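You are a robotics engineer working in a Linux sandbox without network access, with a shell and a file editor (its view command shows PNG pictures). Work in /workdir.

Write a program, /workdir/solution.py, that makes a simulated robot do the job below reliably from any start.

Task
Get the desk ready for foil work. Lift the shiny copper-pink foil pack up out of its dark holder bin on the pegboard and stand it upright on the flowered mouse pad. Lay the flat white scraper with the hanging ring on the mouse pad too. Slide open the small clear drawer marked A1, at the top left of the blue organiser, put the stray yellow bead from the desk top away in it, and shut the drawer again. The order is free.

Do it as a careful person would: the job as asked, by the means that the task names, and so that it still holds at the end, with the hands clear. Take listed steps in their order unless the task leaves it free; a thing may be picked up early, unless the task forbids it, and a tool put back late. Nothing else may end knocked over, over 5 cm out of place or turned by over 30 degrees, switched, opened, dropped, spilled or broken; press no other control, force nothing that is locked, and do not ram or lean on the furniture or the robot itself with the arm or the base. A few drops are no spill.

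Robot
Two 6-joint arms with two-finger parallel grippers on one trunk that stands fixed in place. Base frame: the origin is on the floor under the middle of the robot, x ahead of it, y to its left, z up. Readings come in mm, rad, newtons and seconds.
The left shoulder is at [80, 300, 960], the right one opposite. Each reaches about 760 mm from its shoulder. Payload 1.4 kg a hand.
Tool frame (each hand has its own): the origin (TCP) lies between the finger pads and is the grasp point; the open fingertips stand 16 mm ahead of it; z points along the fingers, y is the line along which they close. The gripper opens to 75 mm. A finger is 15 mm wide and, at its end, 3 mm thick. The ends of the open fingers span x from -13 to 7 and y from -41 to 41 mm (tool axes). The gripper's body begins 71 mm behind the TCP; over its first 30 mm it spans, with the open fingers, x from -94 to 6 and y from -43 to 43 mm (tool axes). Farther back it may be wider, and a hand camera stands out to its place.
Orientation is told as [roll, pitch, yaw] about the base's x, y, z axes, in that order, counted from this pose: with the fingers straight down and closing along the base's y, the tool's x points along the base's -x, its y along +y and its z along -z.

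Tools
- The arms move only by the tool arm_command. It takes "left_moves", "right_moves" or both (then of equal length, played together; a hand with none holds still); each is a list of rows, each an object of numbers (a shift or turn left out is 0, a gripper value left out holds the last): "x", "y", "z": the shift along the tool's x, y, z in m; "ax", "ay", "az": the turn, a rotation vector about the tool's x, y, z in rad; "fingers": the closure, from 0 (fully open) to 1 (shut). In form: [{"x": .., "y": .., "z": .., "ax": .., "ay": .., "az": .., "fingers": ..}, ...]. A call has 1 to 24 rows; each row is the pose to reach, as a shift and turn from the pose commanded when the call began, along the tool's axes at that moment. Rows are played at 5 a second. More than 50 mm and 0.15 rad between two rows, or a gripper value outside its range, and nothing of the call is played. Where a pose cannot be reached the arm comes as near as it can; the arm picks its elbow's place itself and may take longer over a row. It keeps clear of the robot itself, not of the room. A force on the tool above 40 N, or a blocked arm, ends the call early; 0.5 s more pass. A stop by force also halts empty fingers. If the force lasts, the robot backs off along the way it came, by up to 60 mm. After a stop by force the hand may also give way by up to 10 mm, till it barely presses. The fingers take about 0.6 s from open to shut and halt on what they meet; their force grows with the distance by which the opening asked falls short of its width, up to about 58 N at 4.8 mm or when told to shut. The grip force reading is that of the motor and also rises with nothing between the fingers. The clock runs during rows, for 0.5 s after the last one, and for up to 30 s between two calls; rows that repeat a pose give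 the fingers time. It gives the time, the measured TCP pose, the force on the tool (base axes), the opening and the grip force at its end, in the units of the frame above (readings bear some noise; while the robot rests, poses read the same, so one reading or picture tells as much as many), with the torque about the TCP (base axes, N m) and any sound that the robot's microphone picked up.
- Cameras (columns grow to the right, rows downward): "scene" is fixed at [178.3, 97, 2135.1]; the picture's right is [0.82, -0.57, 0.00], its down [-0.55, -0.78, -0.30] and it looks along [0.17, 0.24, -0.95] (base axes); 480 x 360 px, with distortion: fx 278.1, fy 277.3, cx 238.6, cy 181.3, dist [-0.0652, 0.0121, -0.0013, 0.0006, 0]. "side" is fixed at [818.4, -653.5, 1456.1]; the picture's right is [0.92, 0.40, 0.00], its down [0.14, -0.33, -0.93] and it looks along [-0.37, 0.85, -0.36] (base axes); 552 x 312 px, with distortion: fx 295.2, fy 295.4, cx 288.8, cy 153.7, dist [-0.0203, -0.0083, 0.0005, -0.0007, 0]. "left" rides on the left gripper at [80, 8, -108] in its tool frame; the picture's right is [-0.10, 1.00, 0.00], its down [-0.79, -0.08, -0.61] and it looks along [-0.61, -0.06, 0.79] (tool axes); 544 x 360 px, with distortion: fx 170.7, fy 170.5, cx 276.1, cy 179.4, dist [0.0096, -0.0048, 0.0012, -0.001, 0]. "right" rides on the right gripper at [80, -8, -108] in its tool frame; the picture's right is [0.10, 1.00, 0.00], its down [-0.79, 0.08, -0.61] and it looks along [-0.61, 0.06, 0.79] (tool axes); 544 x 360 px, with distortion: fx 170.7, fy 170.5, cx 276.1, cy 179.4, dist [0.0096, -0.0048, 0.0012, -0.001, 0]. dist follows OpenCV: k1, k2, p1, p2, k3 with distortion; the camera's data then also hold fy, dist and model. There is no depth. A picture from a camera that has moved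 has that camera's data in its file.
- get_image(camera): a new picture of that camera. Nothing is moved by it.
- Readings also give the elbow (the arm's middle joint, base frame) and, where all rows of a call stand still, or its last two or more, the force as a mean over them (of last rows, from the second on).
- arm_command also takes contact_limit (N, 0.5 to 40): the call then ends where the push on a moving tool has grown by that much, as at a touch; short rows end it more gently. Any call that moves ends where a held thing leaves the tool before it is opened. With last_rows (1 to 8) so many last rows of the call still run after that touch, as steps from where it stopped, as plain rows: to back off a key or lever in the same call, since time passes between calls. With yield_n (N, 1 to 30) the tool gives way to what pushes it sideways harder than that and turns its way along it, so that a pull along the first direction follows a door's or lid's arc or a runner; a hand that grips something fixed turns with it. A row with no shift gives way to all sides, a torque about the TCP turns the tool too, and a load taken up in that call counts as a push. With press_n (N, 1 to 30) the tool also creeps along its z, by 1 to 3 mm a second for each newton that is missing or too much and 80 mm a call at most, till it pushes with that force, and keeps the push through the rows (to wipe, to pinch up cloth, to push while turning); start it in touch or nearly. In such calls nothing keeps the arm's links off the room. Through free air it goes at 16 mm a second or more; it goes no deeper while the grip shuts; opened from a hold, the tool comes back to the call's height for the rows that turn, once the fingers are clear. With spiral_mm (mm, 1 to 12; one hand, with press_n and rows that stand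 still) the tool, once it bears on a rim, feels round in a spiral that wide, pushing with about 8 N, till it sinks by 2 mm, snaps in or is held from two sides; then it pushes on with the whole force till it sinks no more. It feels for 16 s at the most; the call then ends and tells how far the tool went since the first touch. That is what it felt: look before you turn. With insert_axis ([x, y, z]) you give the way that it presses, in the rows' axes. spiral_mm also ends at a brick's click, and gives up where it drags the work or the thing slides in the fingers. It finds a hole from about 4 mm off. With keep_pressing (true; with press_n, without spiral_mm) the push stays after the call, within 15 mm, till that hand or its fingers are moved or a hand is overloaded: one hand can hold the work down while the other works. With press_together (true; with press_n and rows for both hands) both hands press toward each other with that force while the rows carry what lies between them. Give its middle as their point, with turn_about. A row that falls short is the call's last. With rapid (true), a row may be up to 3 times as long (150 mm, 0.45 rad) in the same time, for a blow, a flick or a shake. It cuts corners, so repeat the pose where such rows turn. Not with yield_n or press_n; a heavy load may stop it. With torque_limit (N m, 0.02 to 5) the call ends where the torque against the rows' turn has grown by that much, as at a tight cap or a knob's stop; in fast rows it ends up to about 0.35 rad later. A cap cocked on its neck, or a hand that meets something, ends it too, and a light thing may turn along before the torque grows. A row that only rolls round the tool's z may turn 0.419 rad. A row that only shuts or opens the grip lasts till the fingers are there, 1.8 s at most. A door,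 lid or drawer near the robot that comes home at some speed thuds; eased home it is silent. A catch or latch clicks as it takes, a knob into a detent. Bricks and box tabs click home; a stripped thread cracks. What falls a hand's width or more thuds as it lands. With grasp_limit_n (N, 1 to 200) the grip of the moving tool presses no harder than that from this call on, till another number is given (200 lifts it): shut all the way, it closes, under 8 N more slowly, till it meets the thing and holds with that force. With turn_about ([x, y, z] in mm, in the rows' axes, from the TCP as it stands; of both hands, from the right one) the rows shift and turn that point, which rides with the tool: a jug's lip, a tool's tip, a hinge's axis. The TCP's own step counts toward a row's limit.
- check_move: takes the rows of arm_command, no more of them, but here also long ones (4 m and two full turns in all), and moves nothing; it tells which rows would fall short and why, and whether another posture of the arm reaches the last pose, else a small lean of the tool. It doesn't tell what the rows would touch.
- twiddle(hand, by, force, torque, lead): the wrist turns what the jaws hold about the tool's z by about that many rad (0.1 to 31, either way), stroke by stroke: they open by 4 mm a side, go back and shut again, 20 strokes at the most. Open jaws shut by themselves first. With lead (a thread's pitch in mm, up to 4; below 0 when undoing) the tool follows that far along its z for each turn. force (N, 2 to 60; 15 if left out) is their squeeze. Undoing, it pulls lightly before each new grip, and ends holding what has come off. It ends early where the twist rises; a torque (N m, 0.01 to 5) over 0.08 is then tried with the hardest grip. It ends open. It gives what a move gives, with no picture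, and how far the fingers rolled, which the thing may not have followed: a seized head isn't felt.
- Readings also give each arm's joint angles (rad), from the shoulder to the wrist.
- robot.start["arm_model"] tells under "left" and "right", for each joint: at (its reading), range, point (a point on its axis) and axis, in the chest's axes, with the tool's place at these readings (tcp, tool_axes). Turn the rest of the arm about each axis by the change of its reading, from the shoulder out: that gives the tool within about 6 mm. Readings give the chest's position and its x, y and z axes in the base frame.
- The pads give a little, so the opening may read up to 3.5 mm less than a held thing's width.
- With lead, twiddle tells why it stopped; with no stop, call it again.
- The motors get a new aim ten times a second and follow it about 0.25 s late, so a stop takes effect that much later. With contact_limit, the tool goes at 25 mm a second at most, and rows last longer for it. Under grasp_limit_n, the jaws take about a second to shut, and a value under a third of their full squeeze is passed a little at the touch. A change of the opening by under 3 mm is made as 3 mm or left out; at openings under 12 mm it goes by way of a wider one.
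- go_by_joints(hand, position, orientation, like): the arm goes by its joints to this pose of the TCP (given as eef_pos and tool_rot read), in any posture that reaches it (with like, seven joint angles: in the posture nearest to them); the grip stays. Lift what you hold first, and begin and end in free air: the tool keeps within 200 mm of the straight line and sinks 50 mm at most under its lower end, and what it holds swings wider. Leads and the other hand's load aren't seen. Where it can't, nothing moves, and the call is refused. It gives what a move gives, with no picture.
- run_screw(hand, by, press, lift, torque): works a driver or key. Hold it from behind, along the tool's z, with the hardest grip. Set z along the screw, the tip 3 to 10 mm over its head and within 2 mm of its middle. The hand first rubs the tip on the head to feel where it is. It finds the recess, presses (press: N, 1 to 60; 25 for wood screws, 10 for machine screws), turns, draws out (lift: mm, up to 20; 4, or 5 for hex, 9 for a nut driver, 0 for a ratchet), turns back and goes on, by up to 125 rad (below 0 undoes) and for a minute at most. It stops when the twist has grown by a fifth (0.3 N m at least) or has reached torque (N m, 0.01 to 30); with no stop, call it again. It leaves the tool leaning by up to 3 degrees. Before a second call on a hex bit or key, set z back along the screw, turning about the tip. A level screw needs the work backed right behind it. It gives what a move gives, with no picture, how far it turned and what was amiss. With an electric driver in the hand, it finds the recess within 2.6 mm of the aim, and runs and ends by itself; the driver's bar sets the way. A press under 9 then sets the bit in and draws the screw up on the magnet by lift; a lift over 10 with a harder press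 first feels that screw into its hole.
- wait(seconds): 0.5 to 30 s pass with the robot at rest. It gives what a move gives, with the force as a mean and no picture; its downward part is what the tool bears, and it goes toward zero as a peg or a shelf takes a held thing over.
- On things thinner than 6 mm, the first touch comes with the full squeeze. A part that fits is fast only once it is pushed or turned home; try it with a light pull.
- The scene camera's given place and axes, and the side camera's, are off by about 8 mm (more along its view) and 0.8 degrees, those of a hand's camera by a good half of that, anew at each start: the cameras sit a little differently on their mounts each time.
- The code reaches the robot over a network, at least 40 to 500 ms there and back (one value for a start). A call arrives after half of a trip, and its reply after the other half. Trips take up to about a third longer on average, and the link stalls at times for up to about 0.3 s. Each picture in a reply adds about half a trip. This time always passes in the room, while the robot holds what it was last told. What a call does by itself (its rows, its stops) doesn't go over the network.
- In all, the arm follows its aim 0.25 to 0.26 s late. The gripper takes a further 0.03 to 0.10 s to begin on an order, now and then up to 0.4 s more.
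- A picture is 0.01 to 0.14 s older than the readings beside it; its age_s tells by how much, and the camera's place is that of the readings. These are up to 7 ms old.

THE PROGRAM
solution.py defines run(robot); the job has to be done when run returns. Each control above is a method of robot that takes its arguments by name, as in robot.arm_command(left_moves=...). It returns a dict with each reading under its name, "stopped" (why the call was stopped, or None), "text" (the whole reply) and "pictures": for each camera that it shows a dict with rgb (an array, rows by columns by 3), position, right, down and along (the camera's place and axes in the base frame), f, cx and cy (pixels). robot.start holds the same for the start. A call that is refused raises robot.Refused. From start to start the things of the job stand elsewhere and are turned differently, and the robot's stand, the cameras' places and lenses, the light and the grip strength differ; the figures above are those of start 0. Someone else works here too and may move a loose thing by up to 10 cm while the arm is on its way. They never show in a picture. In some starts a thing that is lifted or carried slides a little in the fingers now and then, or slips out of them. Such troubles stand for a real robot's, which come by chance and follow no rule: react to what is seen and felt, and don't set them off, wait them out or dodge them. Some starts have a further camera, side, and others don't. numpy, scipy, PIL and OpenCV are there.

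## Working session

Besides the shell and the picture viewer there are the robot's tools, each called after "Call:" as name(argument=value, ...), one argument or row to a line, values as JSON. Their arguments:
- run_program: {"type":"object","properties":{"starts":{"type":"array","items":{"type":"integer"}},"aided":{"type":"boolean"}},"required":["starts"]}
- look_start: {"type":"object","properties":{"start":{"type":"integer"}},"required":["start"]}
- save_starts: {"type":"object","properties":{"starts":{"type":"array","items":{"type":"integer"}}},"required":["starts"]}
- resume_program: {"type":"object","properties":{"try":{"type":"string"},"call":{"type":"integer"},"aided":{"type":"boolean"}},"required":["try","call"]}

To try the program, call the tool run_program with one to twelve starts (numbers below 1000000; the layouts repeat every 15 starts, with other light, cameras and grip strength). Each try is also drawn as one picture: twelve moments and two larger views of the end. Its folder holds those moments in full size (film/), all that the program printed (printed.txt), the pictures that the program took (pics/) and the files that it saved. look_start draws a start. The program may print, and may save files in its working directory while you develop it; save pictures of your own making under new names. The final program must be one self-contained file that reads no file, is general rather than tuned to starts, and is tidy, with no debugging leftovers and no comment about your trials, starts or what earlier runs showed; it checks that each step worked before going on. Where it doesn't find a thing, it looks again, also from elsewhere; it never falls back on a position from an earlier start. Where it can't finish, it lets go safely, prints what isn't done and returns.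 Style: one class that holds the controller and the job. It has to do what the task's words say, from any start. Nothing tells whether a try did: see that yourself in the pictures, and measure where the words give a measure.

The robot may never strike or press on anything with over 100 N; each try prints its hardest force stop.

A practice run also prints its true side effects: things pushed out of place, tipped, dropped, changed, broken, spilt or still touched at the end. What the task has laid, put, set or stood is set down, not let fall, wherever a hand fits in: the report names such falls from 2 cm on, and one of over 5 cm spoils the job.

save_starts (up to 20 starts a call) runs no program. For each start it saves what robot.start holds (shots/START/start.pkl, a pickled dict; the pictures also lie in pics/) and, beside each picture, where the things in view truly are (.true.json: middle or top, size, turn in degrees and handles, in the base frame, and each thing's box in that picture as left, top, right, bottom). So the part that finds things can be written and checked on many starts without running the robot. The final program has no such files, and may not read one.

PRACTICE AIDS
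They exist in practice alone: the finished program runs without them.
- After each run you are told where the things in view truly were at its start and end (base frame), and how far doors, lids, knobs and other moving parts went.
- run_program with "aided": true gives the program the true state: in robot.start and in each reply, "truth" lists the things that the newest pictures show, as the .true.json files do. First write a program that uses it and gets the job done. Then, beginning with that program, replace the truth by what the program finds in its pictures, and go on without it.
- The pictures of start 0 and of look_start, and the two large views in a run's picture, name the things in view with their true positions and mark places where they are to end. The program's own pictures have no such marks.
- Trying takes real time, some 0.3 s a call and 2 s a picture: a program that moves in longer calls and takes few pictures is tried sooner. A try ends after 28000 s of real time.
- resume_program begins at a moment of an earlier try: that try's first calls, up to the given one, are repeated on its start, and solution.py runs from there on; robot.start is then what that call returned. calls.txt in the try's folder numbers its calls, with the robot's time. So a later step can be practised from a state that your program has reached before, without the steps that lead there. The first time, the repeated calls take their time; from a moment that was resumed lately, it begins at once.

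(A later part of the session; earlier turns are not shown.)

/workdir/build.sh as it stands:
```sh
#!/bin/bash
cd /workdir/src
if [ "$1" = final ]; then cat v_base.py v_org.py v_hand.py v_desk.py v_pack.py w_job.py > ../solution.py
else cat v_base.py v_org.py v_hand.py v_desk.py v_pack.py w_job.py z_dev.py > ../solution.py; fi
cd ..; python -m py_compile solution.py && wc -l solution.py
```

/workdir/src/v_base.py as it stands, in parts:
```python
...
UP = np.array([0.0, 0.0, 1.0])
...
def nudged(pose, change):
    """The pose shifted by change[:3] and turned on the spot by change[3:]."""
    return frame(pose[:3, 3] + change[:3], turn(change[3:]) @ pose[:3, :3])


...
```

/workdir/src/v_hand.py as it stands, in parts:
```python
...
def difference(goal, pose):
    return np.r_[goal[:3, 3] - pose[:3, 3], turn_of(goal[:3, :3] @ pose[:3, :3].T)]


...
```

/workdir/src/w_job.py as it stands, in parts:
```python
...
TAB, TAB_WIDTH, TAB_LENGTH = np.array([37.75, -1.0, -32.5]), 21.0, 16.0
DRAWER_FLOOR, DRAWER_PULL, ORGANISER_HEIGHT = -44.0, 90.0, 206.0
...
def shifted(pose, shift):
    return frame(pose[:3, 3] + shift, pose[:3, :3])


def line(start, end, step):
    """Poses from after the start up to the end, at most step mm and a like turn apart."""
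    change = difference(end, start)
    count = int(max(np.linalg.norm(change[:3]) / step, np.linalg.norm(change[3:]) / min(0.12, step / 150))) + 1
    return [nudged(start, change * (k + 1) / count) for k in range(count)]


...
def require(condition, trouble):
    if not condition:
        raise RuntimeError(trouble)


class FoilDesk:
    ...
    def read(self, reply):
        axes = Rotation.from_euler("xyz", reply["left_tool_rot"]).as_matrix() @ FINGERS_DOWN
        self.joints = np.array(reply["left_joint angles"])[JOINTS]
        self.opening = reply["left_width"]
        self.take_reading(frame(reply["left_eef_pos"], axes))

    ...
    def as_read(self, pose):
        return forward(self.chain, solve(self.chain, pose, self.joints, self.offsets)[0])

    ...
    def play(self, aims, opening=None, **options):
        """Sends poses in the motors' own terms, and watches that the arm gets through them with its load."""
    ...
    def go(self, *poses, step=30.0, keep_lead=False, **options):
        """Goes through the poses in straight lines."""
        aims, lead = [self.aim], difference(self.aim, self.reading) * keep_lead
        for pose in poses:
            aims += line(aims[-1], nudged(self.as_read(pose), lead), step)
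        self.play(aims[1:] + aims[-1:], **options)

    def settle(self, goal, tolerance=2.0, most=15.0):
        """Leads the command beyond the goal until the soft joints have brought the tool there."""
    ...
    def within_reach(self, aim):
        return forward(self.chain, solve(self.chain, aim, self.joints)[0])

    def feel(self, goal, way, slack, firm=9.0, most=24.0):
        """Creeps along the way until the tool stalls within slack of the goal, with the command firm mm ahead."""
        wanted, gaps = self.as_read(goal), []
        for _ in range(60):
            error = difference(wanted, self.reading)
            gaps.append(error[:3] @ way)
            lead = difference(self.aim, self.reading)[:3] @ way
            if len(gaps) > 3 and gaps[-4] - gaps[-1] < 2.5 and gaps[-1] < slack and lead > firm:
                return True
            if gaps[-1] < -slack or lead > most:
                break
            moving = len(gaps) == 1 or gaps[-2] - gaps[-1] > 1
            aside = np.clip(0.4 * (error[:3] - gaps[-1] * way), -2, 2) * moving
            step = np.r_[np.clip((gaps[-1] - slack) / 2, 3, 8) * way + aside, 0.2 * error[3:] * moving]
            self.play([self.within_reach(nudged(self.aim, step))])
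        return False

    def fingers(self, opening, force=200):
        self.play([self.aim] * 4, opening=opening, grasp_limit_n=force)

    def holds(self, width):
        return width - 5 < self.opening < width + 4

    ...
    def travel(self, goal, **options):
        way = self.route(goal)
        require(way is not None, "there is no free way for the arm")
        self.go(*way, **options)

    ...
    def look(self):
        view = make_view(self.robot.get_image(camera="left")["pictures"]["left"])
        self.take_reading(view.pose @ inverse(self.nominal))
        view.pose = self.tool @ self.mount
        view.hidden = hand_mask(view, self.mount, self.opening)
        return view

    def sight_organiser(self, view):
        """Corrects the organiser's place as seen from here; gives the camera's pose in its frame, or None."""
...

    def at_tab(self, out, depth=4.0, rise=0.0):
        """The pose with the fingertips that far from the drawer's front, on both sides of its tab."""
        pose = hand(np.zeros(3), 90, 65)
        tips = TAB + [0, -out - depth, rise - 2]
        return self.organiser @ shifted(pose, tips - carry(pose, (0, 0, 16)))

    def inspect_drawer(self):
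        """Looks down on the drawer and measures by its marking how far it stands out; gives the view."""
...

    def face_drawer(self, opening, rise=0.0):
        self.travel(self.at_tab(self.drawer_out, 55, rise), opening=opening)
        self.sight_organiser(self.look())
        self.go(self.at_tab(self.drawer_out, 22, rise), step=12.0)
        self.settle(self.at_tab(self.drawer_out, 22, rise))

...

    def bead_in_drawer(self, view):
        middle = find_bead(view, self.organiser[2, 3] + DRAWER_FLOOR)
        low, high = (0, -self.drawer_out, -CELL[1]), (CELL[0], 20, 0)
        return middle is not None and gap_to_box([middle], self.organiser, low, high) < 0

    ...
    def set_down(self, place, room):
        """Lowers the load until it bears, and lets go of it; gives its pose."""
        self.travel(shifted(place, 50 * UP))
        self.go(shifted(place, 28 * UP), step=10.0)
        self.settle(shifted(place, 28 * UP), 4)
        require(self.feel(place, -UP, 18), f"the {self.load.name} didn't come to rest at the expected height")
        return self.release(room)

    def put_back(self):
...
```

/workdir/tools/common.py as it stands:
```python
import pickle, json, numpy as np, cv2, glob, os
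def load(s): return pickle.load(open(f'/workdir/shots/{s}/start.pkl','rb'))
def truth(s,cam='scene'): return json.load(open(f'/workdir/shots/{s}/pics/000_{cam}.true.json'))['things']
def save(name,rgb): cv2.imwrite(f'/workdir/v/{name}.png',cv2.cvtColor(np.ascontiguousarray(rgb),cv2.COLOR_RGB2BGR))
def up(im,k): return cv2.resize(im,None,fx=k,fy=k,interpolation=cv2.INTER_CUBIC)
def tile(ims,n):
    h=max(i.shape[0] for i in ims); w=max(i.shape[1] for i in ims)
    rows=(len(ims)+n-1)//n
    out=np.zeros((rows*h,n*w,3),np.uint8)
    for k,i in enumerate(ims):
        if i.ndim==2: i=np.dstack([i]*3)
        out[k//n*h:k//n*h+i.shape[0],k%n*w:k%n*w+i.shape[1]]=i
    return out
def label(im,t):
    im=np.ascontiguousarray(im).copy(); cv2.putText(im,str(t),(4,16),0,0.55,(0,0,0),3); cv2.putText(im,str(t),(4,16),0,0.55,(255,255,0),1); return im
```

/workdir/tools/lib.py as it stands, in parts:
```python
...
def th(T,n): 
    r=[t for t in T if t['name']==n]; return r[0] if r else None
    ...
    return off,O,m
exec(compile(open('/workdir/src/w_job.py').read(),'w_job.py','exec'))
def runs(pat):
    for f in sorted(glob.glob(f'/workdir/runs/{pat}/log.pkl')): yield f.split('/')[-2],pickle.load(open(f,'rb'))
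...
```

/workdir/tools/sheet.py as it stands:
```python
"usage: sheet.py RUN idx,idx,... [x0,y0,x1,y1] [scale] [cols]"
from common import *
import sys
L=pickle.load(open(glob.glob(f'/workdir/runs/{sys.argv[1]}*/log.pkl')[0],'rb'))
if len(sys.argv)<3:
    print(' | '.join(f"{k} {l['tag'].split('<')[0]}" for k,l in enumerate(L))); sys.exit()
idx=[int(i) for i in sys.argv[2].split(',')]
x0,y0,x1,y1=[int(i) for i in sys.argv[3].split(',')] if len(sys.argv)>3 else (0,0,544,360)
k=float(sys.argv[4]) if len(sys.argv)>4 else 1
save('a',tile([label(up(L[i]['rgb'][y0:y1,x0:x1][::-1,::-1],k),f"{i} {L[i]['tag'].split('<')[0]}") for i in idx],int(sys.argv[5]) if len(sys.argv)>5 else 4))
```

```bash
cd /workdir; for s in 5 1; do echo == $s; cat runs/011_start$s/printed.txt; grep -E "FEEL|DRAWER|TROUBLE|STOP|joints|check_move|sound|heard|take_shelved" runs/011_start$s/trace.txt | cut -c1-420; done
```

```text
== 5
#1 by joints [397.7 297.3 885.6] [397.7, 297.0, 885.6] 0.8
   DRAWER 0.0 mark 0.5 q 0.86
   DRAWER 87.0 mark 0.5 q 0.82
#68 t69 pick:1040<put_bead_in_drawer:1141 FEEL True err [0.5 0.3 0.9] lead [ -2.1   3.  -14.8] F [-2.5, 2.0, 7.2] gap/lead 19.0/8 14.4/7 8.9/5 6.5/5 4.3/6 1.9/7 1.2/9 1.3/12 0.9/15
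   DRAWER 86.75 mark 0.5 q 0.85
   DRAWER 87.0 mark 0.5 q 0.84
   DRAWER 86.75 mark 0.5 q 0.82
#121 t121 shut_drawer:1113 at [654.5 244.3 914.8] [29. 65.] lag [ -9.9 -10.5  -6.5] F [-9.9, -0.2, -0.7] w 37.9 0.0  ['heard: thud']
#124 t123 shut_drawer:1113 FEEL True err [ 3.2 -0.4 -9.2] lead [16.5 16.5 15.9] F [-12.8, -1.6, -0.2] gap/lead 101.7/3 93.4/3 87.1/4 86.6/12 82.1/15 72.6/14 65.4/14 58.2/15 48.3/13 39.6/13 31.4/12 24.8/14 17.3/14 13.6/15 10.3/14 7.5/14 3.7/14 0.0/13 -2.3/14 -2.5/16 -2.3/20 -2.6/22
   DRAWER 0.25 mark 0.5 q 0.85
#152 t151 pick:1040<lay_scraper:1190 FEEL True err [-2.1  1.1 -0.9] lead [  3.4  -3.  -11.5] F [-6.1, 2.9, 6.8] gap/lead 18.3/6 14.1/6 10.9/5 5.5/3 3.7/4 -0.6/3 -0.7/6 -0.8/9 -0.9/11
#174 t174 set_down:1206<lay_scraper:1197 FEEL True err [ 1.3 -1.3  4.7] lead [ -2.4  -0.9 -10.4] F [-6.6, 6.4, 2.5] gap/lead 25.5/6 23.2/8 19.7/7 15.5/6 14.6/8 6.8/4 6.4/6 5.3/8 4.7/10
#187 t193 take_shelved_pack:1235<stand_pack:1272 at [ 359.7  555.8 1288.1] [46. 85.] lag [-2.2 -1.5 -2.7] F [-1.6, -1.9, -3.9] w 75.0 0.1  
#188 LOOK 29 take_shelved_pack:1236<stand_pack:1272
#189 t195 take_shelved_pack:1235<stand_pack:1272 at [ 389.7  587.2 1287.5] [45. 84.] lag [-1.4 -1.5 -2.6] F [-1.2, -1.7, -3.8] w 75.0 0.0  
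#190 LOOK 30 take_shelved_pack:1236<stand_pack:1272
#191 t196 take_shelved_pack:1235<stand_pack:1272 at [ 420.4  619.3 1288.8] [45. 85.] lag [-3.5 -2.  -1.2] F [-0.7, -0.7, -1.8] w 75.0 0.1  
#192 LOOK 31 take_shelved_pack:1236<stand_pack:1272
#193 t198 take_shelved_pack:1242<stand_pack:1272 at [ 426.3  624.2 1294.4] [45. 81.] lag [-2.6 -1.6  4.1] F [-2.5, -2.4, -5.4] w 75.0 0.1  
#194 t199 take_shelved_pack:1243<stand_pack:1272 settle 1 err [-1.7 -0.5  0.3] lead [ 3.7  1.7 -3.7] F [-1.7, -1.1, -3.4] w 75.0
#195 t201 take_shelved_pack:1244<stand_pack:1272 at [ 453.4  648.7 1290.1] [45. 80.] lag [-1.7 -1.5  3.3] F [-3.3, -3.5, -6.3] w 75.0 0.1  
#196 t202 take_shelved_pack:1245<stand_pack:1272 settle 1 err [-0.9 -0.8 -0.1] lead [ 1.9  1.2 -3.4] F [-6.0, -6.7, -9.9] w 75.0
#197 t204 grip:1053<take_shelved_pack:1246 at [ 456.1  653.1 1290.1] [45. 80.] lag [-1.9 -1.5  3. ] F [-3.3, -3.5, -0.1] w 58.8 9.1  
#198 t209 take_shelved_pack:1247<stand_pack:1272 at [ 434.7  631.7 1346.7] [45. 93.] lag [  1.9   4.1 -11.2] F [1.7, 2.6, 2.9] w 58.8 9.3  
#199 t210 take_shelved_pack:1248<stand_pack:1272 settle 1 err [ 0.1  1.1 -0.4] lead [-1.2 -4.   8.8] F [-0.5, -0.3, -3.6] w 58.8
#200 t213 take_shelved_pack:1249<stand_pack:1272 at [ 371.8  565.9 1369.7] [45. 87.] lag [-2.1 -0.2  0.9] F [-2.4, -1.8, -4.3] w 58.8 9.2  
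#215 t232 set_down:1206<stand_pack:1275 FEEL True err [ 2.  -1.6  3.9] lead [ -2.1  -1.7 -11.1] F [-5.1, 3.5, 2.7] gap/lead 23.8/1 18.6/-1 19.7/3 20.5/7 11.9/1 11.2/3 5.1/0 4.0/2 4.7/6 4.2/8 3.9/11
== 1
#1 by joints [394.5 297.5 888.4] [394.5, 297.3, 888.4] 0.9
   DRAWER 0.0 mark 0.75 q 0.87
   DRAWER 86.5 mark 0.75 q 0.86
#70 t95 pick:1040<put_bead_in_drawer:1141 FEEL True err [-1.8  0.8  2.3] lead [  1.   -0.5 -11.4] F [-4.8, 4.4, 17.0] gap/lead 18.0/2 14.3/2 12.1/3 8.3/2 4.0/1 2.8/3 2.7/6 2.6/9 2.3/11
   DRAWER 86.25 mark 0.75 q 0.86
   DRAWER 86.25 mark 0.75 q 0.86
   DRAWER 86.25 mark 0.75 q 0.87
#118 t161 shut_drawer:1113 FEEL True err [  4.3  -0.2 -13.3] lead [20.2 14.1 24.7] F [-12.7, -3.4, 0.0] gap/lead 101.2/3 93.9/4 86.0/4 85.7/12 79.9/14 72.0/14 64.4/15 57.1/15 49.4/16 40.8/15 33.0/15 23.7/14 15.3/13 12.6/13 9.1/13 6.8/14 4.7/15 2.1/15 -2.4/13 -3.2/16 -3.1/19 -3.5/22 -3.7/25
   DRAWER 0.0 mark 0.75 q 0.87
#147 t198 pick:1040<lay_scraper:1190 FEEL True err [ 0.5  0.  -1.7] lead [ -0.8   1.  -11.8] F [-3.5, -0.5, 8.2] gap/lead 19.3/4 14.4/4 11.5/4 10.2/6 4.4/3 1.5/3 -0.2/4 -1.5/6 -1.5/9 -1.7/12
#169 t228 set_down:1206<lay_scraper:1197 FEEL True err [-0.2  0.7 -0.4] lead [ -0.1   2.3 -13.3] F [-7.4, 4.3, 4.7] gap/lead 24.3/8 19.8/6 17.5/7 14.0/7 11.8/7 9.0/8 4.3/6 0.1/5 0.1/8 0.0/11 -0.4/13
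#182 t251 take_shelved_pack:1235<stand_pack:1272 at [ 317.4  655.8 1294.4] [46. 85.] lag [ 1.4 -1.8 -2.7] F [-1.2, -2.4, -4.5] w 75.1 0.0  
#183 LOOK 30 take_shelved_pack:1236<stand_pack:1272
#184 t253 take_shelved_pack:1235<stand_pack:1272 at [ 335.4  661.5 1285.2] [46. 85.] lag [-1.2 -0.2 -3.4] F [-1.7, -0.7, -1.6] w 75.1 0.1  
#185 LOOK 31 take_shelved_pack:1236<stand_pack:1272
#186 t256 take_shelved_pack:1235<stand_pack:1272 at [ 368.5  691.4 1288.9] [46. 85.] lag [-1.7 -1.8 -0.5] F [-2.5, -2.5, -4.0] w 75.1 0.0  
#187 LOOK 32 take_shelved_pack:1236<stand_pack:1272
#188 t258 take_shelved_pack:1242<stand_pack:1272 at [ 373.8  695.8 1291.8] [44. 82.] lag [-0.1 -1.8  2.5] F [1.0, -0.6, -0.1] w 75.1 0.0  
#190 t260 take_shelved_pack:1243<stand_pack:1272 settle 2 err [ 0.1 -0.8  0.6] lead [-0.   3.8 -4.6] F [0.5, 0.1, 3.5] w 75.1
#191 t263 take_shelved_pack:1244<stand_pack:1272 at [ 395.1  722.4 1286.8] [44. 82.] lag [-1.5 -1.3  2. ] F [-3.5, -4.6, -5.2] w 75.1 0.0  
#192 t264 take_shelved_pack:1245<stand_pack:1272 settle 1 err [-1.7 -0.2 -0.7] lead [ 1.7  0.9 -1.9] F [-4.2, -4.8, -7.5] w 75.1
#193 t267 grip:1053<take_shelved_pack:1246 at [ 401.   725.6 1289.3] [45. 82.] lag [-1.6 -0.6  2.3] F [-2.2, -1.6, -0.9] w 58.9 9.2  
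#194 t272 take_shelved_pack:1247<stand_pack:1272 at [ 381.2  701.6 1348.9] [44. 95.] lag [ 3.3  2.6 -8.5] F [3.1, 3.1, 3.9] w 58.9 9.5  
#196 t274 take_shelved_pack:1248<stand_pack:1272 settle 2 err [ 0.8 -0.4  0.6] lead [-3.4 -2.6  8.4] F [3.4, 6.0, 6.5] w 58.9
#197 t278 take_shelved_pack:1249<stand_pack:1272 at [ 316.9  641.7 1363.4] [45. 89.] lag [ 1.   1.6 -4.3] F [-0.1, -1.4, -3.3] w 58.9 9.4  
#214 t304 set_down:1206<stand_pack:1275 FEEL True err [ 3.  -2.9  3.3] lead [ -0.5   0.8 -10.8] F [-2.8, 2.1, 3.0] gap/lead 22.9/-2 21.2/-1 18.2/-1 14.5/-2 10.5/-3 7.7/-3 5.1/-2 3.6/-1 3.8/2 3.5/5 3.4/8 3.3/11
```

```bash
cd /workdir/tools; cat > moves.py <<'E'
"usage: moves.py PATTERN : true changes of the things between looks"
from lib import *
for n,L in runs(sys.argv[1]):
    print('==',n); last={}
    for k,l in enumerate(L):
        load=l['state'].get('load')
        for name in ('mouse pad','scraper','chunky bead','foil flake pack'):
            T=th(l['truth'] or [],name)
            if T is None: continue
            c=np.array(T['centre']); held=load is not None and load.name.split()[-1]==name.split()[-1]
            if held: print('  ',k,l['tag'].split('<')[0],name,'in hand: true-believed',(c-(l['tool']@load.pose)[:3,3]).round(),'tilt',T['tilt'],'believed',np.degrees(np.arccos((l['tool']@load.pose)[2,2])).round()) if len(sys.argv)>2 else 0
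            elif name in last and np.linalg.norm(c-last[name][0])>2 and not last[name][2]: print('  ',last[name][1],'->',k,l['tag'],name,'moved',c-last[name][0],'tilt',T['tilt'])
            last[name]=(c,k,held)
E
python moves.py '011*' 1; python sheet.py 011_start1
```

```text
== 011_start1
   13 -> 14 hover:1026<pick:1036 chunky bead moved [-19. -57.   0.] tilt 0
   17 inspect_drawer:1070 chunky bead in hand: true-believed [-14.  -5.   7.] tilt 26 believed 26.0
   19 -> 21 inspect_drawer:1070<inspect_drawer:1363 chunky bead moved [77. 42.  0.] tilt 0
   26 search:965 scraper in hand: true-believed [-11.   1.   6.] tilt 90 believed 0.0
   26 -> 27 search:965<search_desk:972 mouse pad moved [ 0. -5.  0.] tilt 0
   32 -> 33 stand_pack:1279 foil flake pack moved [ 106. -791. -441.] tilt 0
== 011_start5
   16 inspect_drawer:1070 chunky bead in hand: true-believed [-0. -3.  2.] tilt 25 believed 25.0
   19 -> 20 inspect_drawer:1070<inspect_drawer:1363 chunky bead moved [77. 43.  0.] tilt 0
   25 search:965 scraper in hand: true-believed [4. 1. 0.] tilt 69 believed 20.0
   31 -> 32 stand_pack:1279 foil flake pack moved [ 200. -820. -441.] tilt 0
0 take_view:919 | 1 take_view:919 | 2 take_view:919 | 3 take_view:919 | 4 take_view:919 | 5 take_view:919 | 6 take_view:919 | 7 take_view:919 | 8 survey:996 | 9 inspect_drawer:1070 | 10 face_drawer:1082 | 11 open_drawer:1092 | 12 inspect_drawer:1070 | 13 search:965 | 14 hover:1026 | 15 hover:1026 | 16 pick:1042 | 17 inspect_drawer:1070 | 18 inspect_drawer:1070 | 19 inspect_drawer:1070 | 20 face_drawer:1082 | 21 inspect_drawer:1070 | 22 search:965 | 23 search:965 | 24 hover:1026 | 25 pick:1042 | 26 search:965 | 27 search:965 | 28 search:965 | 29 search:965 | 30 take_shelved_pack:1236 | 31 take_shelved_pack:1236 | 32 take_shelved_pack:1236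 | 33 stand_pack:1279 | 34 stand_pack:1281
```

```bash
cd /workdir; python - <<'E'
p='/workdir/src/w_job.py'; s=open(p).read()
a=s.index("    def feel(self"); b=s.index("    def fingers(self")
s=s[:a]+'''    def feel(self, goal, way, slack, firm=9.0, most=24.0, steer=0.4):
        """Creeps along the way until the tool stalls within slack of the goal, with the command firm mm ahead."""
        wanted, gaps = self.as_read(goal), []
        for _ in range(60):
            error = difference(wanted, self.reading)
            gaps.append(error[:3] @ way)
            lead = difference(self.aim, self.reading)[:3] @ way
            if len(gaps) > 3 and gaps[-4] - gaps[-1] < 2.5 and gaps[-1] < slack and lead > firm:
                return True
            if gaps[-1] < -slack or lead > most:
                break
            gain = steer if len(gaps) == 1 or gaps[-2] - gaps[-1] > 1 else 0
            aside = np.clip(gain * (error[:3] - gaps[-1] * way), -2, 2)
            step = np.r_[np.clip((gaps[-1] - slack) / 2, 3, 8) * way + aside, gain * error[3:] / 2]
            self.play(line(self.aim, self.within_reach(nudged(self.aim, step)), 2.0))
        return False

'''+s[b:]
s=s.replace('''    def at_tab(self, out, depth=4.0, rise=0.0):''','''    def at_tab(self, depth):''')
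s=s.replace("tips = TAB + [0, -out - depth, rise - 2]","tips = TAB + [0, -self.drawer_out - depth, -2]")
a=s.index("    def face_drawer(self"); b=s.index("    def bead_in_drawer(self")
s=s[:a]+'''    def take_tab(self):
        self.travel(self.at_tab(55), opening=44)
        self.sight_organiser(self.look())
        self.go(self.at_tab(22), step=12.0)
        self.settle(self.at_tab(22))
        self.sight_organiser(self.look())
        self.go(self.at_tab(7), step=4.0, keep_lead=True)
        self.settle(self.at_tab(4))
        self.fingers(0)
        require(self.holds(TAB_WIDTH), "the fingers missed the drawer's tab")

    def leave_tab(self):
        self.fingers(44)
        self.go(shifted(self.tool, -45 * self.organiser[:3, 1]), step=10.0)
        self.inspect_drawer()

    def open_drawer(self):
        self.inspect_drawer()
        if self.drawer_out < DRAWER_PULL - 15:
            self.take_tab()
            goal = shifted(self.tool, (self.drawer_out - DRAWER_PULL) * self.organiser[:3, 1])
            self.drawer_out = DRAWER_PULL
            self.go(goal, step=6.0)
            self.settle(goal, 5, 40)
            self.leave_tab()
        require(self.drawer_out >= DRAWER_PULL - 15, "the drawer didn't open far enough")

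    def shut_drawer(self):
        self.inspect_drawer()
        if self.drawer_out > 0.8:
            self.take_tab()
            inward = self.organiser[:3, 1]
            self.feel(shifted(self.tool, self.drawer_out * inward), inward, 9, firm=20, most=55, steer=0)
            self.leave_tab()
        require(self.drawer_out < 1.3, "the drawer isn't shut")

'''+s[b:]
s=s.replace('''didn't come to rest at the expected height")
''','''didn't come to rest at the expected height")
        self.play([shifted(self.aim, 7 * UP)])
''')
open(p,'w').write(s)
E
./build.sh
```

```text
1379 solution.py
```

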